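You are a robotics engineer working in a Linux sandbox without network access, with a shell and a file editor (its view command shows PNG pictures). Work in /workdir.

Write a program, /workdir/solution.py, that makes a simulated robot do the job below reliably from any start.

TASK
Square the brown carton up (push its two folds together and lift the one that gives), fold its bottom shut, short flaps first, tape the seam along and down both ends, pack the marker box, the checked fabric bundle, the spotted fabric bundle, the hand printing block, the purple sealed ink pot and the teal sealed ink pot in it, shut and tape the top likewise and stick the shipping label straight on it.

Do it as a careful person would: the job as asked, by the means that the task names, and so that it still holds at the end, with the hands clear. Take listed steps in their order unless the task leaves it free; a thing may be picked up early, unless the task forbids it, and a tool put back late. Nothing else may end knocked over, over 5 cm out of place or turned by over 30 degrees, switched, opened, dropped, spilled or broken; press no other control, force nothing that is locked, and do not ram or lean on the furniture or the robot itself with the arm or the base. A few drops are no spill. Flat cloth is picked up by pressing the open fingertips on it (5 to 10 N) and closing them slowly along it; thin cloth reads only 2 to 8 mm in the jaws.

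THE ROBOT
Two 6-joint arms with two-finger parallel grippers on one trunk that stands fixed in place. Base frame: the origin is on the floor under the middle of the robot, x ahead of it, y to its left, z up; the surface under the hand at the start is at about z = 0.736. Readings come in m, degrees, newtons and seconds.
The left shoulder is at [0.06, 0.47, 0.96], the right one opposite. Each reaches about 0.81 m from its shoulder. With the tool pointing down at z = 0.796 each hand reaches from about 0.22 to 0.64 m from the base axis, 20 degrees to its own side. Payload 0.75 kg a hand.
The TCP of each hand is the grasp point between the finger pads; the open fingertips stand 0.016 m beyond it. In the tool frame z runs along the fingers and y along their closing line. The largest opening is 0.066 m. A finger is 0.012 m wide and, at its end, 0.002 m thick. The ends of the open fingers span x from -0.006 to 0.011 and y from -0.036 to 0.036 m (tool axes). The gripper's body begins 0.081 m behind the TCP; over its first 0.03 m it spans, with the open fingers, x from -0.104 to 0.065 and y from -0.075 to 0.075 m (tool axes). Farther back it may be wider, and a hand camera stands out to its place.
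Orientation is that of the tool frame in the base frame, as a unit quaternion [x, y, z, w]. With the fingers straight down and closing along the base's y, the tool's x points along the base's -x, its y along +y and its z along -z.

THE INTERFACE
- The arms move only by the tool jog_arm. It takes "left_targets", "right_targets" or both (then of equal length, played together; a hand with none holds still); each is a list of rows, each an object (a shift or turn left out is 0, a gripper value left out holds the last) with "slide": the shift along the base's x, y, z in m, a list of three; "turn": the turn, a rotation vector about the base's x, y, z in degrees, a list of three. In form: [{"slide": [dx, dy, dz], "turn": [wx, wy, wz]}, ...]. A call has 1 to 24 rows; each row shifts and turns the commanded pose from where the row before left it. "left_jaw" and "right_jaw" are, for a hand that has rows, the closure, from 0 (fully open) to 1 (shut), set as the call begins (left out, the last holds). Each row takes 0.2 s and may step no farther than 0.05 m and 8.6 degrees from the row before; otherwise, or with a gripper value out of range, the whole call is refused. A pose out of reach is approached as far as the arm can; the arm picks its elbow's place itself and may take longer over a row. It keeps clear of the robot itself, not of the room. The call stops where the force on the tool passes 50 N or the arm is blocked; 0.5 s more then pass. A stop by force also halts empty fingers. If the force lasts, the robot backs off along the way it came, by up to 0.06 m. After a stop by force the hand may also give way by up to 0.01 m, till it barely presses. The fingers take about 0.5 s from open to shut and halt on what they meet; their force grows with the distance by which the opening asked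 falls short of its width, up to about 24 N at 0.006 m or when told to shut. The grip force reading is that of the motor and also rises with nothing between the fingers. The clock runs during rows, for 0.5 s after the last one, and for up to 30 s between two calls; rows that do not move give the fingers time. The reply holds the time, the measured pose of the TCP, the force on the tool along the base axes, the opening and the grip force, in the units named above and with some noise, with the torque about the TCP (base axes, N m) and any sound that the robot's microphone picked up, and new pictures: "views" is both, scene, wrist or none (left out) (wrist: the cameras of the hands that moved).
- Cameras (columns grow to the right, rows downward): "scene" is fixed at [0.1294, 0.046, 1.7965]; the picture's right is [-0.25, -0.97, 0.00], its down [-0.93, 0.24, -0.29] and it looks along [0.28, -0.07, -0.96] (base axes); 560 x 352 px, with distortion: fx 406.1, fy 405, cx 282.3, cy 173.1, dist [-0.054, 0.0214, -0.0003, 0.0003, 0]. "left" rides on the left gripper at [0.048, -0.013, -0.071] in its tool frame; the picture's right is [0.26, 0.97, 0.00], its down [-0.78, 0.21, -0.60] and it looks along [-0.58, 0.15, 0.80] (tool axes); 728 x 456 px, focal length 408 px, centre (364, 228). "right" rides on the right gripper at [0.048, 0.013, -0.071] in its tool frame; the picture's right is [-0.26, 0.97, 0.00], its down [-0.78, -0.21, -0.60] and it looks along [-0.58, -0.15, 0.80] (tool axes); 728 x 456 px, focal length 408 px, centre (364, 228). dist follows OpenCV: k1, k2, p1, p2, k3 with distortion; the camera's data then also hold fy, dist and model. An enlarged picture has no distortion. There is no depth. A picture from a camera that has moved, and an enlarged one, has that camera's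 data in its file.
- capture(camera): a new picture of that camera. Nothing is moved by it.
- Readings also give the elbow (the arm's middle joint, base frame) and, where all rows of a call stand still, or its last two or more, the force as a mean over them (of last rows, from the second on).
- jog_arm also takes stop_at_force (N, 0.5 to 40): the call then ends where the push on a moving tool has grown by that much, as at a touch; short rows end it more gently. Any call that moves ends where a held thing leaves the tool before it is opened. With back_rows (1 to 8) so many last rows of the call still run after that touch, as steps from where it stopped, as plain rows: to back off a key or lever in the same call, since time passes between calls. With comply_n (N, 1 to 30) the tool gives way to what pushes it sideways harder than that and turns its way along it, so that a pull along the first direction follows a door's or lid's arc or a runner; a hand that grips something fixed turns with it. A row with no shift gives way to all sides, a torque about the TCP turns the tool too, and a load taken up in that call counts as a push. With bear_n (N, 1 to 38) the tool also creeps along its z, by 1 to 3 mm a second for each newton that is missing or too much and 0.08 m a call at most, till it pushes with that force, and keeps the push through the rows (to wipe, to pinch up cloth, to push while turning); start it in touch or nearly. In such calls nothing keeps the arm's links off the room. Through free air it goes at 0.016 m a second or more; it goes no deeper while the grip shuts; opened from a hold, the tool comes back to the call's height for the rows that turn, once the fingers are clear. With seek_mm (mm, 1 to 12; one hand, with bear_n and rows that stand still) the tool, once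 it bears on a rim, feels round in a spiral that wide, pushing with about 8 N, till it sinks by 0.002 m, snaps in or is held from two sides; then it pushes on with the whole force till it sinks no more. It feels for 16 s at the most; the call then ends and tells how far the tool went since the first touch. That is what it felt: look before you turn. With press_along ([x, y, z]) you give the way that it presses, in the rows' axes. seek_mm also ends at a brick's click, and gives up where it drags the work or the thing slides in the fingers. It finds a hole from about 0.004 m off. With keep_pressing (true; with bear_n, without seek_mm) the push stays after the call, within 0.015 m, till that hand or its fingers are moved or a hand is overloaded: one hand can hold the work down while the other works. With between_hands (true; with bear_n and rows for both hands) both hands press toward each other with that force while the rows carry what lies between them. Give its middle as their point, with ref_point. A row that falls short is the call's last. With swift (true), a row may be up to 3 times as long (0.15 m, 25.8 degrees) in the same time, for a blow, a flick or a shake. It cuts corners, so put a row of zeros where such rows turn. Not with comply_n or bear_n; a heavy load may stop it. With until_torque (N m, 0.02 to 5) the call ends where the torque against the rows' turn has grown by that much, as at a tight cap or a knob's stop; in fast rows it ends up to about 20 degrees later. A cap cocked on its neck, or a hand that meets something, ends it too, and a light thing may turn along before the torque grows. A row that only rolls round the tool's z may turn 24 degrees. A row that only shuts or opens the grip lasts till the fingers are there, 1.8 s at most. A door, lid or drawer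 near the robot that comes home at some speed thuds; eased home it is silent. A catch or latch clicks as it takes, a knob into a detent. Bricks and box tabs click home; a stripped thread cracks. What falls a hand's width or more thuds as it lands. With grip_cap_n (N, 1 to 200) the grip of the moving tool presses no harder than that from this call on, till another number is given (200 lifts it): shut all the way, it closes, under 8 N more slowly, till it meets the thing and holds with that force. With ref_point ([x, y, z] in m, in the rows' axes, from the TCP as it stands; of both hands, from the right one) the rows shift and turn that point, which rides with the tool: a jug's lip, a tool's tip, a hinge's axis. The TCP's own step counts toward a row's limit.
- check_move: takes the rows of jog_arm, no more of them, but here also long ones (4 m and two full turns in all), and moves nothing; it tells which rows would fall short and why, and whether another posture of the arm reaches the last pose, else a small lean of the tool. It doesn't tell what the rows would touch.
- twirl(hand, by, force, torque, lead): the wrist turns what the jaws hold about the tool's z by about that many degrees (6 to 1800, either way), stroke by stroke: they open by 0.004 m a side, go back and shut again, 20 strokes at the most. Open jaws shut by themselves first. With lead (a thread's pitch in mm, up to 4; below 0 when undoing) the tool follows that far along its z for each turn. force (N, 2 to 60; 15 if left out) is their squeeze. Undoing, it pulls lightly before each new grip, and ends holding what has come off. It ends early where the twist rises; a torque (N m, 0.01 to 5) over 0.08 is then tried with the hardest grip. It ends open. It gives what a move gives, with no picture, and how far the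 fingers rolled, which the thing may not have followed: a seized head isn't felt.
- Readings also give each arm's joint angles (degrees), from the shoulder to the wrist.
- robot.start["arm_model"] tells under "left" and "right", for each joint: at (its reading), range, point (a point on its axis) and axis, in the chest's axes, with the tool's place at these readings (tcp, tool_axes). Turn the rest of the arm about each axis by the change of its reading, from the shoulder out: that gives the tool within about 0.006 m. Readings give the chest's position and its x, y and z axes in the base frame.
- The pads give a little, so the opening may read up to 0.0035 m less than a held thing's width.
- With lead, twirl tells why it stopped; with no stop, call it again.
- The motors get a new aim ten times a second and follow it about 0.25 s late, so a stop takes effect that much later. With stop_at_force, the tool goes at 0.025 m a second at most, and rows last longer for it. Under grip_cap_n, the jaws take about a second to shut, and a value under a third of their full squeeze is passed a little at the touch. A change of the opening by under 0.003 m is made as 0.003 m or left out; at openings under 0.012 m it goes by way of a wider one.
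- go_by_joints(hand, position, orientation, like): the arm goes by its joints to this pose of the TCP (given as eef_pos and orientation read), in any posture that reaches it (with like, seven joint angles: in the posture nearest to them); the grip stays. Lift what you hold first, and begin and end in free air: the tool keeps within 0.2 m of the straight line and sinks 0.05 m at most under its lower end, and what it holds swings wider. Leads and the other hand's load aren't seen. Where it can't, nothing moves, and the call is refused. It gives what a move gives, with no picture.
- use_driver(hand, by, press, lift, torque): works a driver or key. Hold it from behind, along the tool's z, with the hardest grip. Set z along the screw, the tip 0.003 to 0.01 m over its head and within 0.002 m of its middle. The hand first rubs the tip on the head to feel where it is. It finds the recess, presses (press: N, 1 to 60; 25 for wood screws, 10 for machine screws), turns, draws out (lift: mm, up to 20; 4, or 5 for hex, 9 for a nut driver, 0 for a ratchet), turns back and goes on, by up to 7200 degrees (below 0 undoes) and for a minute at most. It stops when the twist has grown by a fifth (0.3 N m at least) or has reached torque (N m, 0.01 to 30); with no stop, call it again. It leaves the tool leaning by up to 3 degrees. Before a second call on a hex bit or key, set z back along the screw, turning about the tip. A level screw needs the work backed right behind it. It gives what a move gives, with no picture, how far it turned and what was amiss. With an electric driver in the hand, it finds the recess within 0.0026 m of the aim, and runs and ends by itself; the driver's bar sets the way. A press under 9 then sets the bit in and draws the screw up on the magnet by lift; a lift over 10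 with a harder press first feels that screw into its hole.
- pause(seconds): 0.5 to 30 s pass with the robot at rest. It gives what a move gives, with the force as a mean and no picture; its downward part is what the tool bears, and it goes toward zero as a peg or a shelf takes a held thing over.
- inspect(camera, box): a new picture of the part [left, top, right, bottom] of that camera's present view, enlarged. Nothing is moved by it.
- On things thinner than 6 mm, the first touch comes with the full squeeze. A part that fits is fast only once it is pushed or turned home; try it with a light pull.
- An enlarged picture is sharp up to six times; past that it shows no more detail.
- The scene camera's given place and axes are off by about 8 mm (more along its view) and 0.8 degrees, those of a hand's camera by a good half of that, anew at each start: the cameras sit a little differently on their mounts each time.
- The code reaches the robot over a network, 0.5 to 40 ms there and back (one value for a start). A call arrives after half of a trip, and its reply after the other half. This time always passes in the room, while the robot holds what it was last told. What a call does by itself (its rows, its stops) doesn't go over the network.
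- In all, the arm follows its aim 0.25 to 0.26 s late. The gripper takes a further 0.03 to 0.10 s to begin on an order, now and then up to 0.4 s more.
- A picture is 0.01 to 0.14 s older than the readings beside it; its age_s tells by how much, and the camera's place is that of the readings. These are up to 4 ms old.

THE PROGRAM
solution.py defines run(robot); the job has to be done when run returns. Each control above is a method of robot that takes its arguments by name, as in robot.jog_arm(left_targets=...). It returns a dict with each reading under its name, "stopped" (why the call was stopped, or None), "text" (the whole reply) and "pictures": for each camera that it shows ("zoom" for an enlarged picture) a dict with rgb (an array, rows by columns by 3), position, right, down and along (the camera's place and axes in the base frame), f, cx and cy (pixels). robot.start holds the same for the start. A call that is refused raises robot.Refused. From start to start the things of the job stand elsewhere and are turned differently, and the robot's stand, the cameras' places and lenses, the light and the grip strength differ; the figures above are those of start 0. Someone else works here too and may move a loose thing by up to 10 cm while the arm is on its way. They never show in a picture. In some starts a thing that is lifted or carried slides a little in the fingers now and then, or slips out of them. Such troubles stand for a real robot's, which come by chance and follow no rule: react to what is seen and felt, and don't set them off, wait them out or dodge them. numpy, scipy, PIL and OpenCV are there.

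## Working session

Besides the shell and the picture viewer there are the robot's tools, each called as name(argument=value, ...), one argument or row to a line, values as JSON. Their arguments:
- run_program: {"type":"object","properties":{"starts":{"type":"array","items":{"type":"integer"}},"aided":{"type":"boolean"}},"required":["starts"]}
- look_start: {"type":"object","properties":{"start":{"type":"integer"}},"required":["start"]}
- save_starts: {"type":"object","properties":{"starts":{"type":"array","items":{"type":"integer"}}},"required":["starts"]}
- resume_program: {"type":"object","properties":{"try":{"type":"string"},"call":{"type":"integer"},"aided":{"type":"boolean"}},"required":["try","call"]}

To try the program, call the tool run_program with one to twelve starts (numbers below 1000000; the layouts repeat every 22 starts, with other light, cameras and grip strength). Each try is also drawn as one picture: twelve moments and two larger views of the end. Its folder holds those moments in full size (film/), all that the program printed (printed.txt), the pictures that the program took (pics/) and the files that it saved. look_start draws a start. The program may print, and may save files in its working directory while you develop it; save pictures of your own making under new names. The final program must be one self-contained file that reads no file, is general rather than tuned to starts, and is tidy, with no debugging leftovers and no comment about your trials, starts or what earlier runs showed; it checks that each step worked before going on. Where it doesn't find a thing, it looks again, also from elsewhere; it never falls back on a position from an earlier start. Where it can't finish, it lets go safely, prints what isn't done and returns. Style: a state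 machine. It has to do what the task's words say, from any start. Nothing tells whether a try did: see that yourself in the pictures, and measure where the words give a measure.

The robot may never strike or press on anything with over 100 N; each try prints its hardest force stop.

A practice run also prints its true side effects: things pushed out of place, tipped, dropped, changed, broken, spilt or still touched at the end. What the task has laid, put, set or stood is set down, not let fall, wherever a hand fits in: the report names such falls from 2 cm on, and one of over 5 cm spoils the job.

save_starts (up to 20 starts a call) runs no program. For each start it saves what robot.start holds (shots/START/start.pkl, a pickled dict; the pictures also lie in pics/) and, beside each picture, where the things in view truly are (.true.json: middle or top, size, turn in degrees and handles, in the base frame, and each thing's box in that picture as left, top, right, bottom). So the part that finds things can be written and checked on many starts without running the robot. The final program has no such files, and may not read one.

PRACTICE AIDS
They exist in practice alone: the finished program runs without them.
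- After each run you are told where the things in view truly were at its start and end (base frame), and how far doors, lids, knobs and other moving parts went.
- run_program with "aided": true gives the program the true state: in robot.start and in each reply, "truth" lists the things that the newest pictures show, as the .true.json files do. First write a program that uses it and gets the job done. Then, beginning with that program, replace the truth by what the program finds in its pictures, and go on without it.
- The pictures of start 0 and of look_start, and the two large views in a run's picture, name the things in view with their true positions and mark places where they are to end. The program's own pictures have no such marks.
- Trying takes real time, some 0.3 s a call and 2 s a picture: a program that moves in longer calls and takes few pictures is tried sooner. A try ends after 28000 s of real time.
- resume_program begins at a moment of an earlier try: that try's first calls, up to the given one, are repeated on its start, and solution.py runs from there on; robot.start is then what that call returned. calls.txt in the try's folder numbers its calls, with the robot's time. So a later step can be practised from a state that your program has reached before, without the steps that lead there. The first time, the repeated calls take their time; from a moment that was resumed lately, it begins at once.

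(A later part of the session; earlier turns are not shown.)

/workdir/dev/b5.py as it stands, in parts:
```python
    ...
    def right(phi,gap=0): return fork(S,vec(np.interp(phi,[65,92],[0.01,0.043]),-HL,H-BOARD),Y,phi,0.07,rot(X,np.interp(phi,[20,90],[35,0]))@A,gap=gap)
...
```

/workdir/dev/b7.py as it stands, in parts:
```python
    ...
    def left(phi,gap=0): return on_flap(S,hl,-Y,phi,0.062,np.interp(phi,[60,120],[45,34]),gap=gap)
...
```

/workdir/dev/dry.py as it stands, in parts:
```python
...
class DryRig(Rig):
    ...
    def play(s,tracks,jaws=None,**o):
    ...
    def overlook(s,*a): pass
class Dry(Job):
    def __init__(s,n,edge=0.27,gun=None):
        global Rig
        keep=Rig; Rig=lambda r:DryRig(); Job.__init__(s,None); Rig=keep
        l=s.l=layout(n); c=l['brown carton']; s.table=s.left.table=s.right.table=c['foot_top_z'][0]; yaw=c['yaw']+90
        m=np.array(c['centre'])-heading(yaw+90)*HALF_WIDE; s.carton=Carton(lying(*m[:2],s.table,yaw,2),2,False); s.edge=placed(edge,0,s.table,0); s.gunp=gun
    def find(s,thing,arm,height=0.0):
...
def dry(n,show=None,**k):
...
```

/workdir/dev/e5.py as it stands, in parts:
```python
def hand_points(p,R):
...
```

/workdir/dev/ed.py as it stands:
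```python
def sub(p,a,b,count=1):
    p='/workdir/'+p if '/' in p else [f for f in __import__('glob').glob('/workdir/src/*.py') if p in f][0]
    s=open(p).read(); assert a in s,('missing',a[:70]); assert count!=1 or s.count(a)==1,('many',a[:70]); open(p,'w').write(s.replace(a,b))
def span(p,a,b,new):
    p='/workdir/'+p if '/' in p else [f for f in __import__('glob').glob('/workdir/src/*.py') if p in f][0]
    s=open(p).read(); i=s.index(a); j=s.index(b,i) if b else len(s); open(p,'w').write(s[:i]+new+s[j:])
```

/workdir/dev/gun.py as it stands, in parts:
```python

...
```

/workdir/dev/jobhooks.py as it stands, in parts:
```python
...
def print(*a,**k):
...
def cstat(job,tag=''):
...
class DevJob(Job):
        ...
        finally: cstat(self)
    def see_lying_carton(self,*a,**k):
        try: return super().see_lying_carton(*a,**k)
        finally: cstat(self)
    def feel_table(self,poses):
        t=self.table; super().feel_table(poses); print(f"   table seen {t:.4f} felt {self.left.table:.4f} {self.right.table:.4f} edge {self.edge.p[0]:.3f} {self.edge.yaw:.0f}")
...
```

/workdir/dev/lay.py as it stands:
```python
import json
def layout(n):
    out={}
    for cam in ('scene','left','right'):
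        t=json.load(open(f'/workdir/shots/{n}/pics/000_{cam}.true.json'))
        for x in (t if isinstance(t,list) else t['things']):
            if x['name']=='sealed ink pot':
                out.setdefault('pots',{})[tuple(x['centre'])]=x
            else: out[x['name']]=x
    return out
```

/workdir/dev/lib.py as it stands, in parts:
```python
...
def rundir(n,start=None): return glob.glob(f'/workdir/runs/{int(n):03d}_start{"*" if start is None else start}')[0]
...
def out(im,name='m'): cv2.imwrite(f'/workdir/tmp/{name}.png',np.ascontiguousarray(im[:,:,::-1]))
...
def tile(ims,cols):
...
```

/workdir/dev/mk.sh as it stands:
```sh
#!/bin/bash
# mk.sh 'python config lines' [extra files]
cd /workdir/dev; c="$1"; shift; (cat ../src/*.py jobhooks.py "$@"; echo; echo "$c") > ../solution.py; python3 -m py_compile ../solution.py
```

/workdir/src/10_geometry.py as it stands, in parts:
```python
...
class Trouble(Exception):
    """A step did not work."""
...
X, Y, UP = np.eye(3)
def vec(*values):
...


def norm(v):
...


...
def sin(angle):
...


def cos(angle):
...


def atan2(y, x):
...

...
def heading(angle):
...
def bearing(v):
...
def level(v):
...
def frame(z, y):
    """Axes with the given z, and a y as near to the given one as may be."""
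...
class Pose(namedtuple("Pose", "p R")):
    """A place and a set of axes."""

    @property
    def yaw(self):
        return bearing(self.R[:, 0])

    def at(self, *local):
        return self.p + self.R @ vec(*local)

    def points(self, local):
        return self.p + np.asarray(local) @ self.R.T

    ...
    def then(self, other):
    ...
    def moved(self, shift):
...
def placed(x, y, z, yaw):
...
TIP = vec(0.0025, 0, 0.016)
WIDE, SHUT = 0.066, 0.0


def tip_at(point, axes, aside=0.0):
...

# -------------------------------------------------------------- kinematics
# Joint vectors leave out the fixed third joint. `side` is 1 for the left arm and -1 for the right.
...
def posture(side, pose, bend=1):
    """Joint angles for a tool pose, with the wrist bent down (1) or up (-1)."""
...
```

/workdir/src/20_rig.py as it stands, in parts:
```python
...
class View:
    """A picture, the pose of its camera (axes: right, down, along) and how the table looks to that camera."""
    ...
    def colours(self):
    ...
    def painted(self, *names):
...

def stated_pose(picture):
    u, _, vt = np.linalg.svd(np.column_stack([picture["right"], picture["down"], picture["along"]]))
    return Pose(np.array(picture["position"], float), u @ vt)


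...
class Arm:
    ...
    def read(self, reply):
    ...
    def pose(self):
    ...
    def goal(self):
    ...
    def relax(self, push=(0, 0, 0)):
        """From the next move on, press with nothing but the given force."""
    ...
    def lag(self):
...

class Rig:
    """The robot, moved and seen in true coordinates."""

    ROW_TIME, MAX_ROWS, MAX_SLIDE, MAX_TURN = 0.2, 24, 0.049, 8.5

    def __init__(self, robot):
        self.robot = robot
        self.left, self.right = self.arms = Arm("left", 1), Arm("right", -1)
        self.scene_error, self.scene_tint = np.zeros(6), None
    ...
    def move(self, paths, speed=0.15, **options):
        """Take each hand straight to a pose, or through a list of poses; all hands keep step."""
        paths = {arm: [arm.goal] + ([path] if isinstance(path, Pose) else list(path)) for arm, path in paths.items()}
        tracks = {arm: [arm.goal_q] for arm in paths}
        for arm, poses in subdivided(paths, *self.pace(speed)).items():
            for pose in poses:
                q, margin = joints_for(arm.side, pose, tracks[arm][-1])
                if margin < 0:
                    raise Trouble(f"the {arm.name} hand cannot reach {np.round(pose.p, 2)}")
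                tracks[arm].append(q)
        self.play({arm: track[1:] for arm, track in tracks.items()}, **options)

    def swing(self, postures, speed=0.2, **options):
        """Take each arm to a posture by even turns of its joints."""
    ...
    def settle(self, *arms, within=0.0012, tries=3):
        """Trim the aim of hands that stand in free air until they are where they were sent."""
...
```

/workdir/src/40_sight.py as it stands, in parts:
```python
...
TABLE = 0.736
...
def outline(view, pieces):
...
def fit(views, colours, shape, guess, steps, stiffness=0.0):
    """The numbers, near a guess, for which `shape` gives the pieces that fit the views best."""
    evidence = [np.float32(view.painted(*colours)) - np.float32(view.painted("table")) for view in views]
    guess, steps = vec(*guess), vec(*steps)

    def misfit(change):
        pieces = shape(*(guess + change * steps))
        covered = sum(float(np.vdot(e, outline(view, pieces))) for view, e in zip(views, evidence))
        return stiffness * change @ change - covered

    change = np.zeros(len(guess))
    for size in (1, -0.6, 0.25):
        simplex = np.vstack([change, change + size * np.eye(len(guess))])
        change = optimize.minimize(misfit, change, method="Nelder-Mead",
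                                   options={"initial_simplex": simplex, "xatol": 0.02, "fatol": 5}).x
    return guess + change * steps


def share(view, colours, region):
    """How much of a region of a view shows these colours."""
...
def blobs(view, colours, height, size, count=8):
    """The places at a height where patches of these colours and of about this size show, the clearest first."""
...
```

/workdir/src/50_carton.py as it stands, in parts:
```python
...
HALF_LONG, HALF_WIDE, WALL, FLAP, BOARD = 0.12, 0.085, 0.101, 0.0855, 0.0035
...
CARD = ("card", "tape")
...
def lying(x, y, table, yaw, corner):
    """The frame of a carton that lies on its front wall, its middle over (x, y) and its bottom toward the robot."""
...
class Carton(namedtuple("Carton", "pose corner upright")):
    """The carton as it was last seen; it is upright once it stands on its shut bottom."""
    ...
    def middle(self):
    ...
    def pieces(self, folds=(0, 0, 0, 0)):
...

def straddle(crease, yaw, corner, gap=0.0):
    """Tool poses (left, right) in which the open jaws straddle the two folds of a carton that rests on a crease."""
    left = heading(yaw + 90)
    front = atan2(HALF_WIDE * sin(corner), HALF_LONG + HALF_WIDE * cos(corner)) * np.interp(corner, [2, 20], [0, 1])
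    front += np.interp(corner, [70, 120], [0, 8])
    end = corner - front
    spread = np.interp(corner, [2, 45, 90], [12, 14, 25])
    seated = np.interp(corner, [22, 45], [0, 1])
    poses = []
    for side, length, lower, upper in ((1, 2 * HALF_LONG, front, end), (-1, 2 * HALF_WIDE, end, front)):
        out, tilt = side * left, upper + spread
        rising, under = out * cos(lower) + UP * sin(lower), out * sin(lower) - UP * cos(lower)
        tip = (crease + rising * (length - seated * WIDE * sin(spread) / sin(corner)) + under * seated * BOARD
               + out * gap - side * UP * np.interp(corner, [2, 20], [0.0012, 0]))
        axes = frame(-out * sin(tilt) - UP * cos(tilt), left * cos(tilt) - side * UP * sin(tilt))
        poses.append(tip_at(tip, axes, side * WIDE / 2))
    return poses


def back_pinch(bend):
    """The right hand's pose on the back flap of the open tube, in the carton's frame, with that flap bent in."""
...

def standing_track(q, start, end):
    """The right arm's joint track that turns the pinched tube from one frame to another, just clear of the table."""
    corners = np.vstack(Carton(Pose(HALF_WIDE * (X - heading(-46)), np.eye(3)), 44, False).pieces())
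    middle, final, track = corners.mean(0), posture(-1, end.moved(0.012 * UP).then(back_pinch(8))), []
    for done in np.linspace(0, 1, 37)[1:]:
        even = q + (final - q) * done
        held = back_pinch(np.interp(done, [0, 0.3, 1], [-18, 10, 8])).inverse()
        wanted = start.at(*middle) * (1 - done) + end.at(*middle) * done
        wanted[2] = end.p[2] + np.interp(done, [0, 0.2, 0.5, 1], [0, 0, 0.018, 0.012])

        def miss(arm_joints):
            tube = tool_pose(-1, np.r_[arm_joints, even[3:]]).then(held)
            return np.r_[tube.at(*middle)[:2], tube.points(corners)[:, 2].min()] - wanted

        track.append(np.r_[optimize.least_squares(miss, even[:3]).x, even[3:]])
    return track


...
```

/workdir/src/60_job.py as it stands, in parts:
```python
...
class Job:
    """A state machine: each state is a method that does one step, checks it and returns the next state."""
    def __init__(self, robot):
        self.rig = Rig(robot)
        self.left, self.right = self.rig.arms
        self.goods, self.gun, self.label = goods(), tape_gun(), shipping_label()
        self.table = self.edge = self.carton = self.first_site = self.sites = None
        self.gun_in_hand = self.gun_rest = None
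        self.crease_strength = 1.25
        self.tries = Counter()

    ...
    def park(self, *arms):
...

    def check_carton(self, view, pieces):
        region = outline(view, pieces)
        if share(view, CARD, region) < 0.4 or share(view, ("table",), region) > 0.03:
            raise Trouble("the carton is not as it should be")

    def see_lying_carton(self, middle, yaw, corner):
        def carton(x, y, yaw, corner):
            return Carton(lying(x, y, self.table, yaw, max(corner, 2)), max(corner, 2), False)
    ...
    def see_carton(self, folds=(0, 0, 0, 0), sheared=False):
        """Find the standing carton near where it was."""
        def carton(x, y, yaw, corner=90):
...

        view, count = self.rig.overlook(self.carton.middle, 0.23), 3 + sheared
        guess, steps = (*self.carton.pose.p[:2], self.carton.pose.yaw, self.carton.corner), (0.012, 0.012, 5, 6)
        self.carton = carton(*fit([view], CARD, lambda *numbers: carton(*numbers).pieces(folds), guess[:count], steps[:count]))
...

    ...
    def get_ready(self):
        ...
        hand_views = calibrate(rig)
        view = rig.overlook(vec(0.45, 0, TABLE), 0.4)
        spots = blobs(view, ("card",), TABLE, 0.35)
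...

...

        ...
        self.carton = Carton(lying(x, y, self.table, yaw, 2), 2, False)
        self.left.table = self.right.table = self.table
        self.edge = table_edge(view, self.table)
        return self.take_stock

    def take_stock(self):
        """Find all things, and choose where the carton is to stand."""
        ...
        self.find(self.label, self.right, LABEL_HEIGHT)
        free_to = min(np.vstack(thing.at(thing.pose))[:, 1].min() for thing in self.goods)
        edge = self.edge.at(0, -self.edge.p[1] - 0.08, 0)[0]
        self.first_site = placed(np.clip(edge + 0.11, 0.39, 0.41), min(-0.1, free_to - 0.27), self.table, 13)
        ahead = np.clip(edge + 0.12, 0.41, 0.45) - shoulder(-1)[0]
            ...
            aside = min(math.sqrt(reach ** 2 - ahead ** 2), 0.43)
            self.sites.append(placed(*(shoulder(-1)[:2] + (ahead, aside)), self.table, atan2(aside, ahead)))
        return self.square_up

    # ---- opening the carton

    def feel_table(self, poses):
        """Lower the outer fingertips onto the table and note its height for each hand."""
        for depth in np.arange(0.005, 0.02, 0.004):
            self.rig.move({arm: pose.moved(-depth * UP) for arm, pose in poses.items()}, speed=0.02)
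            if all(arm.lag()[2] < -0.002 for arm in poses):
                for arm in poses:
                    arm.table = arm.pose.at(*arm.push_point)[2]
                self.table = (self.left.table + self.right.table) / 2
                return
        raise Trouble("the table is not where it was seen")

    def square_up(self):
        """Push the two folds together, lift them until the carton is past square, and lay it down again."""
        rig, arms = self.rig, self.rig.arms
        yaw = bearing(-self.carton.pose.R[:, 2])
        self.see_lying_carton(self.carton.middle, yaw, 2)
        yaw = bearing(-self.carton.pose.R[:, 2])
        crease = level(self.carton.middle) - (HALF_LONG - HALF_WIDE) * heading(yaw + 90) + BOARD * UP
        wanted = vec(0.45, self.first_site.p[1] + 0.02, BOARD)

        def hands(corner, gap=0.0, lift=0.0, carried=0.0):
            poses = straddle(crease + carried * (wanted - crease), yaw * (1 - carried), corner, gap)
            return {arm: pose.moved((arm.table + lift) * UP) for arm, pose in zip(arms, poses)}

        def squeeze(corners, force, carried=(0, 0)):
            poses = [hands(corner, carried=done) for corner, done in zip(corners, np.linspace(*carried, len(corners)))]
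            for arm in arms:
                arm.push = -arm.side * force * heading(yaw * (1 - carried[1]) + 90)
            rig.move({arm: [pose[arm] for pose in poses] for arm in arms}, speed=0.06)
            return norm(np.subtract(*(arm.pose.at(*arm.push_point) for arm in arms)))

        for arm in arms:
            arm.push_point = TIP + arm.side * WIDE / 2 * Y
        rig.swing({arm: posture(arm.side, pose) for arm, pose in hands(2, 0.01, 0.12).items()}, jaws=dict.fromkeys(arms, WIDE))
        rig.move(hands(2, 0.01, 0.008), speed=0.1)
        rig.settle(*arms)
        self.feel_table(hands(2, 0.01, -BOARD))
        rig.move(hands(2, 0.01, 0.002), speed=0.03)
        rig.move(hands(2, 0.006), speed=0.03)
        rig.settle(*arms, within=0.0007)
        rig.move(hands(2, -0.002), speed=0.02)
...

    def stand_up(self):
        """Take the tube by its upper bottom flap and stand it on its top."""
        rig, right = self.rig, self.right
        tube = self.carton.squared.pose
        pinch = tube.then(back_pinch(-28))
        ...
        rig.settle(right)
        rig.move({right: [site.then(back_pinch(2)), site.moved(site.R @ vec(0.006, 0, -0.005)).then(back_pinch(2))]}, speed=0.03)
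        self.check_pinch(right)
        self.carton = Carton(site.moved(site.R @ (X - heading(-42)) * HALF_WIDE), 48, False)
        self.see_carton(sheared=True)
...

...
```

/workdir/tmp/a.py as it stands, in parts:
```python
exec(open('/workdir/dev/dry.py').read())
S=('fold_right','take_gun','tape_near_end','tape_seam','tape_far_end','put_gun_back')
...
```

View /workdir/tmp/m.png

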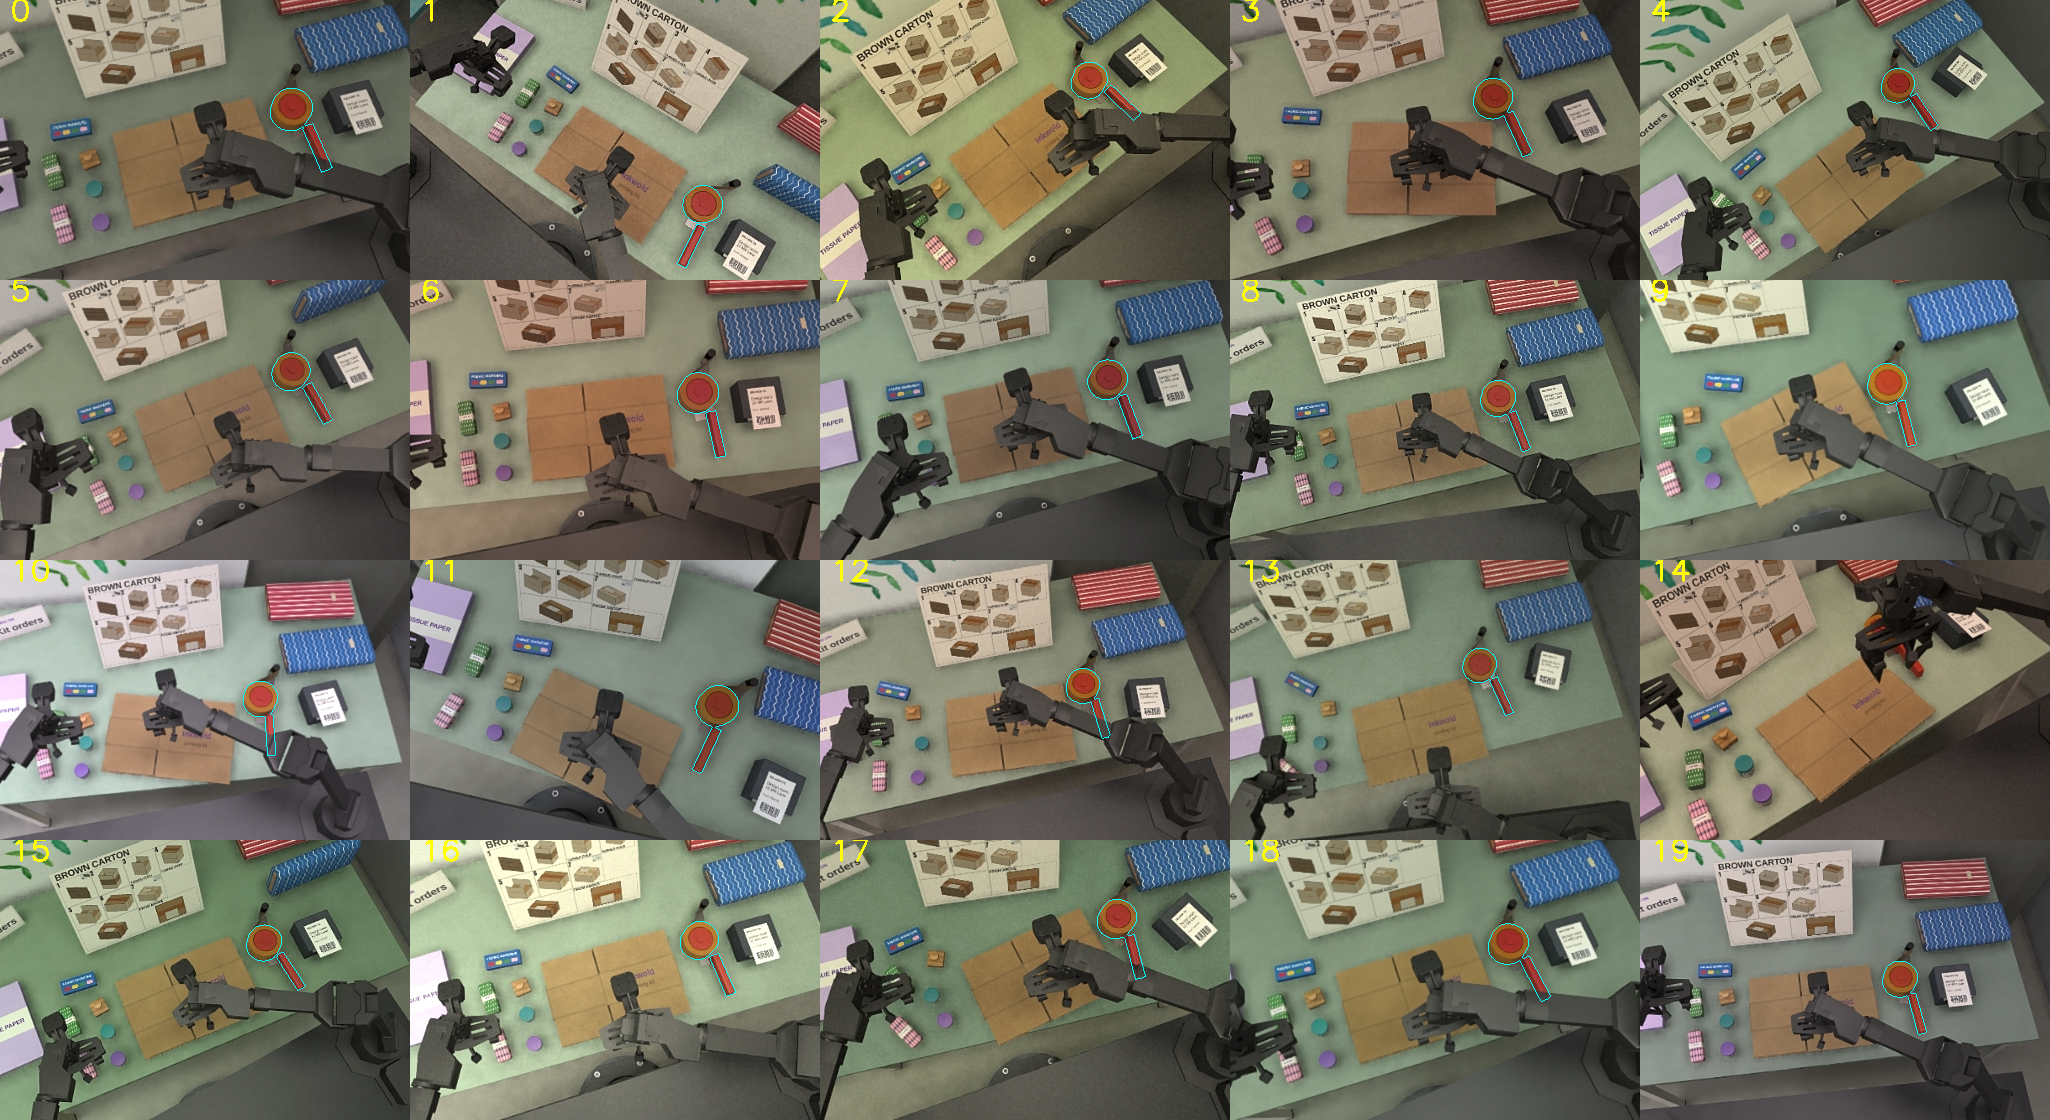

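```bash
cd /workdir; cat dev/col.py | head -40; cat > /tmp/e.py <<'EOF'
exec(open('/workdir/dev/ed.py').read())
sub('10_geo','''# -------------------------------------------------------------- kinematics''','''def hand_points(opening):
    """Points all over a hand's surface, in its tool frame."""
    points = []
    for side, back in itertools.product((1, -1), np.linspace(0, 0.09, 10)):
        wide, thick = np.interp(back, [0, 0.065], [0.006, 0.027]), np.interp(back, [0, 0.06], [0.002, 0.027])
        points += [(TIP[0] + x, side * (opening / 2 + y), back) for x in (-wide, 0, wide) for y in (0, thick)]
    points += itertools.product((-0.018, 0.018), np.linspace(-0.075, 0.075, 11), (0.09, 0.114))
    for x, back in ((0.04, 0.086), (0.064, 0.086), (0.064, 0.108), (-0.05, 0.11), (-0.078, 0.11), (-0.106, 0.112), (-0.115, 0.133)):
        points += [(x, y, back) for y in (-0.024, 0, 0.024)]
    return np.array(points) * vec(1, 1, -1) + TIP * UP


def clearance(points, pieces):
    """About how far the points keep from the nearest of some convex pieces that stand on the table."""
    ways = np.array([heading(angle) for angle in range(0, 360, 5)] + [UP]).T
    return float(min((points @ ways - (piece @ ways).max(0)).max(1).min() for piece in pieces))


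# -------------------------------------------------------------- kinematics''')
span('50_car','def standing_track','    middle, final','''def standing_track(q, start, end):
    """The right arm's joint track that turns the pinched tube from one frame to another, just clear of the table."""
    corners = np.vstack(Carton(Pose(HALF_WIDE * (X - heading(-38)), np.eye(3)), 52, False).pieces())
''')
sub('50_car','then(back_pinch(8))','then(back_pinch(-7))')
sub('50_car','[-18, 10, 8]','[-18, -4, -7]')
sub('50_car','+ out * gap - side * UP * np.interp(corner, [2, 20], [0.0012, 0]))','+ out * gap - UP * np.interp(corner, [2, 20], [0.0015 if side > 0 else 0.003, 0]))')
span('60_job','        free_to = min(','        ahead = ','''        edge = self.edge.at(0, -self.edge.p[1] - 0.08, 0)[0]
''')
sub('60_job','''self.table, atan2(aside, ahead)))
        return self.square_up
''','''self.table, atan2(aside, ahead)))

        def room(y):
            crease = vec(0.45, y, self.table + BOARD)
            folds = crease + np.array(list(itertools.product(np.linspace(-0.14, 0.14, 15), (-2 * HALF_WIDE, 2 * HALF_LONG), [0])))
            return min(self.room(folds), self.room_at_folds(crease, 0), 0.03) - 0.01 * abs(y + 0.05)

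        self.crease_site = vec(0.45, max(np.arange(-0.15, 0.03, 0.005), key=room), BOARD)
        self.first_site = placed(np.clip(edge + 0.11, 0.39, 0.41), min(self.crease_site[1] - 0.02, -0.04), self.table, 13)
        return self.square_up

    def room(self, points, but=None):
        """How far some points keep from the loose things on the table."""
        return clearance(points, [piece for thing in (*self.goods, self.gun) if thing is not but for piece in thing.at(thing.pose)])

    def room_at_folds(self, crease, yaw):
        return self.room(np.vstack([pose.points(hand_points(WIDE)) for pose in straddle(crease, yaw, 2, 0.008)]))
''')
sub('60_job','self.first_site = self.sites = None','self.crease_site = self.first_site = self.sites = None')
EOF
python3 /tmp/e.py; cat > dev/q3.py <<'EOF'
exec(open('/workdir/dev/dry.py').read())
for n in range(20):
    j=Dry(n); j.take_stock(); yaw=bearing(-j.carton.pose.R[:,2]); cr=level(j.carton.middle)-(HALF_LONG-HALF_WIDE)*heading(yaw+90)+(j.table+BOARD)*UP
    c=j.crease_site+j.table*UP
    print(n,cr[:2].round(3),round(yaw),[round(1000*j.room_at_folds(cr+a*heading(yaw),yaw)) for a in (-0.12,-0.08,-0.04,0,0.04)],'site',c[1].round(3),[round(1000*j.room_at_folds(c+a*X,0)) for a in (-0.12,-0.08,-0.04,0)])
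EOF
python3 - <<'EOF'
exec(open('/workdir/dev/ed.py').read())
sub('dev/dry.py','s.edge=placed(edge,0,s.table,0); s.gunp=gun','G=pickle.load(open("/workdir/tmp/guns.pkl","rb"))[n]; s.edge=placed(*G["edge"]); s.gunp=gun or placed(*(G["gun"] or (0.68,-0.32,0.76,6)))')
EOF
python3 dev/q3.py
```

```text
exec(open('/workdir/dev/lib.py').read()); exec(open('/workdir/dev/gun.py').read())
def seg(a,b,r,n): return [np.r_[np.array(a)*(1-s)+np.array(b)*s,r] for s in np.linspace(0,1,n)]
def hand_spheres(op=0.0):
    s=[]
    for sg in (1,-1):
        for z,r in ((0.01,0.005),(-0.005,0.008),(-0.025,0.012),(-0.05,0.017),(-0.07,0.02)): s.append([0.002,sg*(op/2+r*0.6),z,r])
    s+=seg((0,-0.06,-0.097),(0,0.06,-0.097),0.022,6)+seg((0,0,-0.12),(0,0,-0.2),0.034,4)
    s+=seg((-0.03,0,-0.125),(-0.06,0,-0.115),0.018,2)+[[-0.08,0,-0.105,0.03],[0.05,0,-0.08,0.018]]
    return np.array(s)
def arm_spheres(side,q,op=0.0):
    tool,axes,pts=linkage(side,q); h=hand_spheres(op)
    el,wr=pts[2],pts[3]
    return np.vstack([np.c_[tool.points(h[:,:3]),h[:,3]],seg(pts[1],el,0.035,6),seg(el,el+0.6*(wr-el),0.025,6),seg(el+0.65*(wr-el),wr,0.04,4)])
GS=np.array(seg((0,0,-0.015),(0,0,0.015),0.014,3)+seg((-0.03,0.01,0),(-0.06,0.03,0),0.028,2)+[[-0.1045+0.03*cos(a),0.059+0.03*sin(a),0,0.034] for a in range(0,360,45)]+seg((-0.17,0.034,0),(-0.28,0.034,0),0.02,7))
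def gun_spheres(G): return np.c_[G.points(GS[:,:3]),GS[:,3]]
def gap(A,B): return (np.linalg.norm(A[:,None,:3]-B[None,:,:3],axis=2)-A[:,None,3]-B[None,:,3]).min()
def box_gap(A,S,lo,hi):
    p=S.local(A[:,:3]); d=np.maximum(np.array(lo)-p,p-np.array(hi))
    return (np.linalg.norm(np.maximum(d,0),axis=1)+np.minimum(d.max(1),0)-A[:,3]).min()
0 [ 0.433 -0.074] 0 [7, 7, 7, 7, -2] site -0.065 [4, 5, 4, 4]
1 [ 0.464 -0.053] 5 [7, 7, 6, 7, -3] site -0.065 [9, 11, 13, 13]
2 [ 0.47  -0.058] 3 [7, 6, 6, 7, 7] site -0.08 [16, 16, 20, 17]
3 [ 0.431 -0.055] -12 [30, 38, 38, 28, 19] site -0.02 [20, 20, 21, 20]
4 [ 0.385 -0.033] 11 [33, 6, 4, 4, 10] site -0.05 [9, 26, 24, 19]
5 [ 0.454 -0.076] -1 [7, 6, 6, 7, -2] site -0.08 [12, 13, 12, 7]
6 [ 0.448 -0.093] -5 [7, 6, 6, 6, -4] site -0.085 [12, 7, 12, 4]
7 [ 0.439 -0.096] -3 [7, 6, 6, 7, -5] site -0.085 [4, 4, 4, 4]
8 [ 0.446 -0.012] 6 [7, 6, 6, 7, -4] site -0.015 [2, 6, 7, 13]
9 [ 0.461 -0.055] 16 [10, 14, -2, -11, -11] site -0.055 [3, 3, 10, 10]
10 [ 0.408 -0.084] -17 [-4, -2, -2, 13, 16] site -0.095 [22, 22, 7, 4]
11 [ 0.385 -0.097] -14 [-5, -5, 4, 4, 16] site -0.125 [19, 8, 10, 16]
12 [ 0.433 -0.07 ] -5 [29, 24, 13, 13, -1] site -0.06 [29, 28, 10, 7]
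13 [ 0.478 -0.031] 8 [66, 44, 38, 34, 29] site -0.03 [47, 38, 38, 38]
14 [ 0.417 -0.063] 11 [21, 18, 18, 19, 0] site -0.035 [-5, 4, 3, 9]
15 [ 0.455 -0.116] -6 [6, 5, 5, 6, -2] site -0.11 [13, 10, 8, 4]
16 [ 0.447 -0.075] -2 [6, 5, 6, 6, -3] site -0.07 [4, 4, 4, 4]
17 [ 0.434 -0.159] 6 [9, 10, 17, -2, -11] site -0.13 [20, 7, 7, 9]
18 [ 0.435 -0.112] -5 [7, 6, 7, 7, -1] site -0.11 [13, 13, 9, 5]
19 [ 0.455 -0.048] 1 [7, 6, 6, 7, -5] site -0.05 [7, 6, 8, 8]
```

```bash
cd /workdir; cat > /tmp/e.py <<'EOF'
exec(open('/workdir/dev/ed.py').read())
sub('10_geo','''    ways = np.array([heading(angle) for angle in range(0, 360, 5)] + [UP]).T
    return float(min((points @ ways - (piece @ ways).max(0)).max(1).min() for piece in pieces))''','''    extents = points @ WAYS.T
    return float(min((extents - (piece @ WAYS.T).max(0)).max(1).min() for piece in pieces))''')
sub('10_geo','''WIDE, SHUT = 0.066, 0.0
''','''WIDE, SHUT = 0.066, 0.0
WAYS = np.array([heading(angle) * cos(rise) + UP * sin(rise) for angle in range(0, 360, 5) for rise in (0, 35)] + [UP])
''')
span('60_job','    def feel_table','    def stand_up','''    def feel_table(self, poses):
        """Lower the outer fingertips onto the table and note its height for each hand."""
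        for depth in np.arange(0.003, 0.02, 0.0025):
            self.rig.move({arm: pose.moved(-depth * UP) for arm, pose in poses.items()}, speed=0.02)
            for arm in poses:
                arm.table = arm.pose.at(*arm.push_point)[2]
            poses = {arm: pose for arm, pose in poses.items() if arm.lag()[2] > -0.004}
            if not poses:
                break
        felt = [arm.table for arm in self.rig.arms]
        if poses or np.abs(np.subtract(felt, self.table)).max() > 0.0075:
            self.left.table = self.right.table = self.table
            raise Trouble("the fingers did not come down on the table")
        self.table = np.mean(felt)

    def at_folds(self, crease, yaw, corner=2, gap=0.0):
        return {arm: pose.moved(arm.table * UP) for arm, pose in zip(self.rig.arms, straddle(crease, yaw, corner, gap))}

    def squeeze(self, stations, force, speed=0.06):
        """Push the folds together while the hands go through stations (crease, yaw, corner); gives their distance."""
        arms, poses = self.rig.arms, [self.at_folds(*station) for station in stations]
        for arm in arms:
            arm.push = -arm.side * force * heading(stations[-1][1] + 90)
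        self.rig.move({arm: [pose[arm] for pose in poses] for arm in arms}, speed=speed)
        return norm(np.subtract(*(arm.pose.at(*arm.push_point) for arm in arms)))

    def line_up(self):
        """Take the flat carton between the hands, where they have room, and slide it straight before the robot."""
        rig, arms, site = self.rig, self.rig.arms, self.crease_site
        self.see_flat_carton()
        yaw = bearing(-self.carton.pose.R[:, 2])
        crease = level(self.carton.middle) - (HALF_LONG - HALF_WIDE) * heading(yaw + 90) + BOARD * UP

        def room(along):
            places = (crease + along * heading(yaw), yaw), (site + along * X, 0)
            return min(0.012, *(self.room_at_folds(p + self.table * UP, turn) for p, turn in places)) - 0.02 * abs(along)

        along = max(np.arange(-0.1, 0.041, 0.01), key=room)
        crease, end = crease + along * heading(yaw), site + along * X
        for arm in arms:
            arm.push_point = TIP + arm.side * WIDE / 2 * Y
        over = self.at_folds(crease + 0.1 * UP, yaw, gap=0.008)
        rig.swing({arm: posture(arm.side, pose) for arm, pose in over.items()}, jaws=dict.fromkeys(arms, WIDE))
        rig.settle(*arms, within=0.002)
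        rig.move(self.at_folds(crease + 0.01 * UP, yaw, gap=0.008), speed=0.06)
        rig.settle(*arms)
        self.feel_table({arm: pose.moved((arm.table - pose.at(*arm.push_point)[2]) * UP) for arm, pose in over.items()})
        rig.move(self.at_folds(crease + 0.001 * UP, yaw, gap=0.008), speed=0.02)
        rig.move(self.at_folds(crease, yaw), speed=0.02)
        self.squeeze([(crease, yaw)], 4)
        span = self.squeeze([(crease + (end - crease) * done, yaw * (1 - done)) for done in np.linspace(0.2, 1, 5)], 4, 0.03)
        print("along", along, "span", span)
        if abs(span - 2 * (HALF_LONG + HALF_WIDE)) > 0.009:
            raise Trouble("the carton is not between the hands")
        for arm in arms:
            arm.relax()
        for place in (end, site):
            rig.move(self.at_folds(place, 0, gap=0.005), speed=0.04)
        return self.square_up

    def square_up(self):
        """Push the two folds together, lift them until the carton is past square, and lay it down again."""
        rig, arms = self.rig, self.rig.arms

        def squeeze(corners, force):
            return self.squeeze([(self.crease_site, 0, corner) for corner in corners], force)

        rig.settle(*arms)
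        flat, extra = [squeeze([2], force) for force in (0, 6, 13)][-1], 0
        for corner, force in ((2, 19), (5, 19), (7, 19), (10, 19), (14, 16), (18, 13), (22, 10)):
            yielded = 0.05 * math.radians(corner) ** 2
            while flat - (span := squeeze([corner], force + extra)) < 0.6 * yielded - 0.0008 and corner > 10:
                extra += 3
                if extra > 9:
                    raise Trouble("the folds do not give")
            print(corner, extra, round((flat - span) * 1000, 1), end="; ")
        for corner, force in ((30, 8), (38, 6), (45, 5)):
            squeeze([corner], force + extra / 2)
        squeeze([55, 65, 75], 5)
        span = squeeze(range(75, 121, 9), 5.5)
        print("span", span)
        squeeze(range(120, 44, -15), 4)
        for arm in arms:
            arm.relax()
        rig.move({arm: [arm.goal.moved(vec(0, 0.03 * arm.side, 0)), arm.goal.moved(vec(0, 0.07 * arm.side, 0.025))] for arm in arms}, speed=0.05)
        rig.move({arm: arm.goal.moved(0.13 * UP) for arm in arms})
        self.park(*arms)
        self.see_lying_carton(self.crease_site + vec(0, 0.05, self.table + 0.05), 0, 33)
        return self.stand_up

''')
sub('60_job','''self.table, 13)
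        return self.square_up''','''self.table, 13)
        return self.line_up''')
span('60_job','''        view = rig.overlook(vec(0.45, 0, TABLE), 0.4)''','''        self.left.table = self.right.table = self.table
        self.edge''','''        view = self.see_flat_carton()
        guess = (*self.carton.middle[:2], bearing(-self.carton.pose.R[:, 2]), TABLE)
        self.table = fit([view] + hand_views[6:12] + hand_views[20:26], ("card",), flat_carton, guess, (0.004, 0.004, 1, 0.006))[3] + 0.002
''')
sub('60_job','''    def see_lying_carton''','''    def see_flat_carton(self):
        view = self.rig.overlook(vec(0.45, 0, self.table), 0.4)
        spots = blobs(view, ("card",), self.table, 0.35)
        if not len(spots):
            raise Trouble("the carton is not to be seen")
        x, y, yaw = fit([view], ("card",), lambda *place: flat_carton(*place, self.table), (*spots[0, :2], 0), (0.03, 0.03, 12))
        self.carton = Carton(lying(x, y, self.table, yaw, 2), 2, False)
        self.check_carton(view, self.carton.pieces())
        return view

    def see_lying_carton''')
sub('60_job','self.table = self.edge = self.carton','self.table = TABLE\n        self.edge = self.carton')
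sub('50_car','def straddle','''def flat_carton(x, y, yaw, table):
    return [np.vstack(Carton(lying(x, y, table, yaw, 2), 2, False).pieces())]


def straddle''')
sub('60_job','''[site.then(back_pinch(2)), site.moved(site.R @ vec(0.006, 0, -0.005)).then(back_pinch(2))]''','''[site.then(back_pinch(-7)), site.moved(site.R @ vec(0.006, 0, -0.004)).then(back_pinch(-3))]''')
sub('dev/jobhooks.py','    def feel_table','''    def see_flat_carton(self,*a,**k):
        try: return super().see_flat_carton(*a,**k)
        finally: cstat(self)
    def check_carton(self,view,pieces):
        region=outline(view,pieces); print(f'      card {share(view,CARD,region):.2f} table {share(view,("table",),region):.3f}',end=''); super().check_carton(view,pieces)
    def feel_table''')
sub('dev/dry.py','    def feel_table','    def see_flat_carton(s): pass\n    def feel_table')
EOF
python3 /tmp/e.py; cat >> dev/lib.py <<'EOF'
def getview(n,start,call):
    V=pickle.load(open(rundir(n,start)+'/views.pkl','rb')); d=V[call if call>=0 else sorted(V)[call]]
    return View(dict(d['pic'],rgb=cv2.imdecode(d['png'],1)),Pose(*d['pose']),d['tint'])
COL=dict(table=(0,90,0),grey=(90,90,90),card=(200,140,60),tape=(255,200,0),red=(255,0,0),blue=(0,0,255),teal=(0,200,200),purple=(160,0,255),pink=(255,120,200),green=(0,255,0),lilac=(200,180,255),white=(255,255,255))
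def classes(v):
    im=np.zeros_like(v.rgb)
    for k,c in COL.items(): im[v.colours[k]]=c
    return im
def drawn(v,pieces,col=(0,255,255),im=None):
    im=v.rgb.copy() if im is None else im
    cv2.drawContours(im,cv2.findContours(outline(v,pieces),1,2)[0],-1,col,1); return im
EOF
python3 - <<'EOF'
exec(open('/workdir/dev/lib.py').read())
ims=[]
for st in (0,3,13):
    v=getview(71,st,-2); ims+=[classes(v)]; print(v.rgb.shape)
v=getview(71,0,-2); P=Carton(placed(0.407,-0.017,0.736,14),35,False).pieces(); r=outline(v,P); print(share(v,CARD,r),share(v,('table',),r)); drawn(v,P,im=ims[0])
out(tile(ims,3))
EOF
```

```text
(350, 560, 3)
(350, 560, 3)
(350, 560, 3)
0.8714768883878241 0.06952273581360391
```

View /workdir/tmp/m.png

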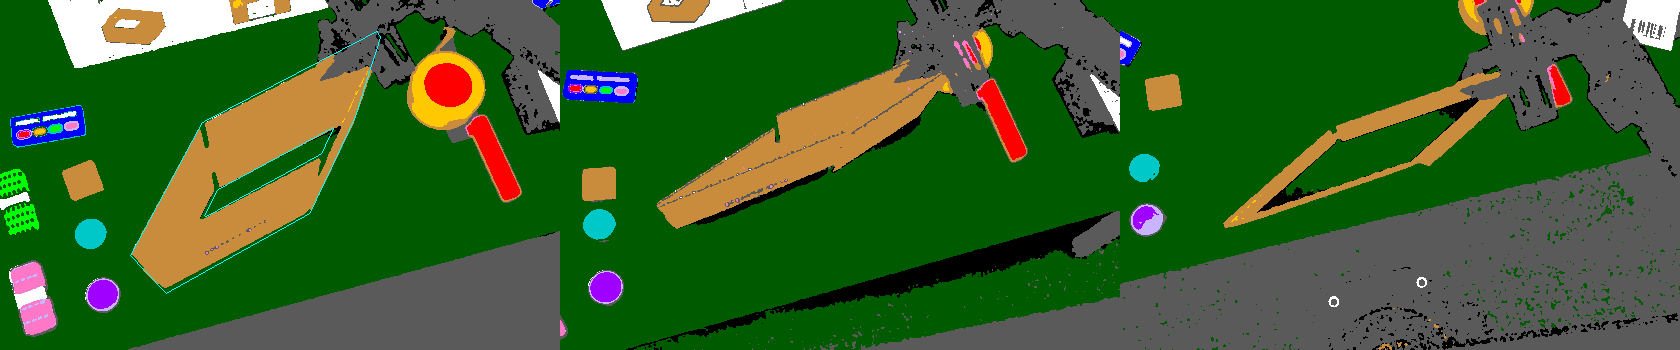

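```bash
cd /workdir; cat > /tmp/e.py <<'EOF'
exec(open('/workdir/dev/ed.py').read())
span('50_car','''    @property
    def squared''','''    @property
    def flaps''','''    def sheared(self, corner):
        """The carton as it would stand at another corner angle while its back wall is held."""
        shift = HALF_WIDE * (heading(self.corner - 90) - heading(corner - 90))
        return Carton(self.pose.moved(self.pose.R @ shift), corner, self.upright)

''')
sub('60_job','self.carton.squared','self.carton.sheared(90)',2)
sub('60_job','Carton(site.moved(site.R @ (X - heading(-42)) * HALF_WIDE), 48, False)','Carton(site, 90, False)')
span('60_job','''    def check_carton''','''    def see_flat''','''    def check_carton(self, view, pieces):
        region = outline(view, pieces)
        bare = cv2.erode(np.uint8(view.painted("table")), np.ones((7, 7), np.uint8))
        if share(view, CARD, region) < 0.3 or bare[region > 0].mean() > 0.03:
            raise Trouble("the carton is not as it should be")

''')
sub('60_job','''        guess, steps = (*self.carton.pose.p[:2], self.carton.pose.yaw, self.carton.corner)''','''        if sheared:
            self.carton = max(map(self.carton.sheared, range(15, 100, 5)),
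                              key=lambda option: share(view, CARD, outline(view, option.pieces(folds))))
        guess, steps = (*self.carton.pose.p[:2], self.carton.pose.yaw, self.carton.corner)''')
sub('60_job','key=lambda option: share(view, CARD, outline(view, option.pieces(folds))))','key=lambda option: np.vdot(view.evidence(CARD), outline(view, option.pieces(folds))))')
sub('40_sight','evidence = [np.float32(view.painted(*colours)) - np.float32(view.painted("table")) for view in views]','evidence = [view.evidence(colours) for view in views]')
sub('20_rig','''

def stated_pose''','''
    def evidence(self, colours):
        return np.float32(self.painted(*colours)) - np.float32(self.painted("table"))


def stated_pose''')
sub('dev/dry.py','    def feel_table','''    def squeeze(s,st,*a):
        Job.squeeze(s,st,*a); c=(st[-1]+(2,))[2]; return math.sqrt(0.24**2+0.17**2+2*0.24*0.17*cos(c))
    def feel_table''')
EOF
python3 /tmp/e.py; python3 - <<'EOF'
exec(open('/workdir/dev/dry.py').read())
for n in (8,13,17): dry(n)
EOF
```

```text
8 take_stock     t=0
along -0.020000000000000046 span 0.4099393753773334
8 line_up        t=11 | L q2 95 q4 34 rng 30 jump 4 | R q2 86 q4 43 rng 29 jump 5
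2 0 0.0; 5 0 0.3; 7 0 0.7; 10 0 1.5; 14 0 2.9; 18 0 4.8; 22 0 7.3; span 0.21377558326431956
8 square_up      t=39 | L q2 95 q4 41 rng 26 jump 4 | R q2 87 q4 45 rng 26 jump 4
8 stand_up       t=61 | R q2 16 q4 13 rng 14 jump 10 wrist [ 0.18 -0.19  0.91]
8 hold_square    t=76 | L q2 90 q4 38 rng 29 jump 4 | R q2 36 q4 88 rng 23 jump 0
8 fold_left      t=87 | L q2 85 q4 42 rng 45 jump 5 | R q2 21 q4 88 rng 19 jump 11
8 carry_over     t=95 | L q2 85 q4 24 rng 45 jump 9 | R q2 56 q4 94 rng 26 jump 8
8 fold_right     t=107 | L q2 104 q4 24 rng 56 jump 0 | R q2 70 q4 66 rng 27 jump 5
8 fold_front     t=123 | L q2 96 q4 25 rng 46 jump 4 | R q2 72 q4 45 rng 38 jump 8
8 fold_back      t=142 | L q2 81 q4 38 rng 46 jump 7 | R q2 95 q4 45 rng 26 jump 5
8 take_gun       t=165 | R q2 69 q4 12 rng 26 jump 8
5 5 5 
8 tape_near_end  t=172 | R q2 70 q4 39 rng 27 jump 2
5 5 5 5 5 5 5 
5 5 5 5 5 
8 tape_seam      t=199 | L q2 83 q4 34 rng 46 jump 17 | R q2 75 q4 7 rng 7 jump 5
5 5 5 
cut True
8 tape_far_end   t=214 | R q2 56 q4 49 rng 20 jump 3
8 put_gun_back   t=236 | L q2 91 q4 55 rng 26 jump 2 | R q2 61 q4 14 rng 23 jump 8
13 take_stock     t=0
along -5.551115123125783e-17 span 0.4099393753773334
13 line_up        t=12 | L q2 92 q4 40 rng 29 jump 4 | R q2 72 q4 45 rng 23 jump 5
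2 0 0.0; 5 0 0.3; 7 0 0.7; 10 0 1.5; 14 0 2.9; 18 0 4.8; 22 0 7.3; span 0.21377558326431956
13 square_up      t=40 | L q2 93 q4 41 rng 26 jump 4 | R q2 90 q4 45 rng 26 jump 4
13 stand_up TROUBLE the right hand cannot reach [ 0.51 -0.08  1.  ]
13 stand_up       t=60 | R q2 8 q4 13 rng 6 jump 11 wrist [ 0.18 -0.2   0.91]
17 take_stock     t=0
along -0.07000000000000002 span 0.4099393753773334
17 line_up        t=14 | L q2 75 q4 37 rng 22 jump 4 | R q2 103 q4 32 rng 29 jump 3
2 0 0.0; 5 0 0.3; 7 0 0.7; 10 0 1.5; 14 0 2.9; 18 0 4.8; 22 0 7.3; span 0.21377558326431956
17 square_up      t=42 | L q2 73 q4 42 rng 21 jump 4 | R q2 98 q4 40 rng 26 jump 4
17 stand_up       t=64 | R q2 59 q4 13 rng 19 jump 10 wrist [ 0.18 -0.3   0.9 ]
17 hold_square    t=79 | L q2 70 q4 39 rng 29 jump 4 | R q2 65 q4 81 rng 38 jump 0
17 fold_left      t=90 | L q2 60 q4 42 rng 29 jump 5 | R q2 57 q4 81 rng 32 jump 3
17 carry_over     t=98 | L q2 59 q4 22 rng 29 jump 7 | R q2 71 q4 94 rng 26 jump 8
17 fold_right     t=110 | L q2 104 q4 22 rng 55 jump 0 | R q2 70 q4 66 rng 27 jump 5
17 fold_front     t=126 | L q2 97 q4 24 rng 45 jump 4 | R q2 73 q4 44 rng 37 jump 8
17 fold_back      t=145 | L q2 83 q4 37 rng 45 jump 7 | R q2 96 q4 44 rng 26 jump 5
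17 take_gun       t=168 | R q2 71 q4 12 rng 26 jump 8
5 5 5 
17 tape_near_end  t=175 | R q2 72 q4 38 rng 28 jump 2
5 5 5 5 5 5 5 
5 5 5 5 5 
17 tape_seam      t=202 | L q2 84 q4 33 rng 45 jump 17 | R q2 77 q4 7 rng 8 jump 5
5 5 5 
cut True
17 tape_far_end   t=217 | R q2 57 q4 48 rng 21 jump 4
17 put_gun_back   t=240 | L q2 92 q4 54 rng 26 jump 2 | R q2 64 q4 12 rng 24 jump 8
```

```bash
cd /workdir; cat > /tmp/e.py <<'EOF'
exec(open('/workdir/dev/ed.py').read())
sub('60_job','''        self.first_site = placed(np.clip(edge + 0.11, 0.39, 0.41), min(self.crease_site[1] - 0.02, -0.04), self.table, 13)
''','''        farther = np.clip(edge - 0.275, 0, 0.025)
        self.first_site = placed(0.385 + farther, min(self.crease_site[1] - 0.01, -0.08 - 1.4 * farther), self.table, 13)
''')
sub('20_rig','''        self.play({arm: track[1:] for arm, track in tracks.items()}, **options)
''','''        self.play(evened(tracks), **options)
''')
sub('20_rig','''class Rig:''','''def evened(tracks, most=7):
    """Joint tracks of equal length, given from their starts, with more steps where a joint would turn fast."""
    jumps = np.max([np.abs(np.diff(track, axis=0)).max(1) for track in tracks.values()], axis=0)
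    return {arm: [q for a, b, jump in zip(track, track[1:], jumps) for q in np.linspace(a, b, int(jump / most) + 2)[1:]]
            for arm, track in tracks.items()}


class Rig:''')
EOF
python3 /tmp/e.py; python3 - <<'EOF' | grep " t="
exec(open('/workdir/dev/dry.py').read())
for n in (8,13,17): dry(n,show=('stand_up','hold_square','fold_left'))
EOF
dev/mk.sh "SNAPS='all'"
```

```text
8 stand_up       t=62 | R q2 44 q4 12 rng 26 jump 9 wrist [ 0.18 -0.19  0.91]
8 hold_square    t=77 | L q2 87 q4 37 rng 29 jump 3 | R q2 52 q4 84 rng 32 jump 0
8 fold_left      t=87 | L q2 79 q4 42 rng 41 jump 5 | R q2 43 q4 84 rng 31 jump 4
13 stand_up       t=62 | R q2 40 q4 14 rng 26 jump 9 wrist [ 0.18 -0.2   0.91]
13 hold_square    t=77 | L q2 74 q4 41 rng 29 jump 4 | R q2 49 q4 87 rng 30 jump 0
13 fold_left      t=88 | L q2 64 q4 46 rng 32 jump 5 | R q2 38 q4 87 rng 27 jump 5
17 stand_up       t=65 | R q2 59 q4 13 rng 19 jump 10 wrist [ 0.18 -0.3   0.9 ]
17 hold_square    t=80 | L q2 74 q4 37 rng 29 jump 3 | R q2 66 q4 81 rng 39 jump 0
17 fold_left      t=91 | L q2 65 q4 42 rng 31 jump 5 | R q2 57 q4 81 rng 33 jump 3
```

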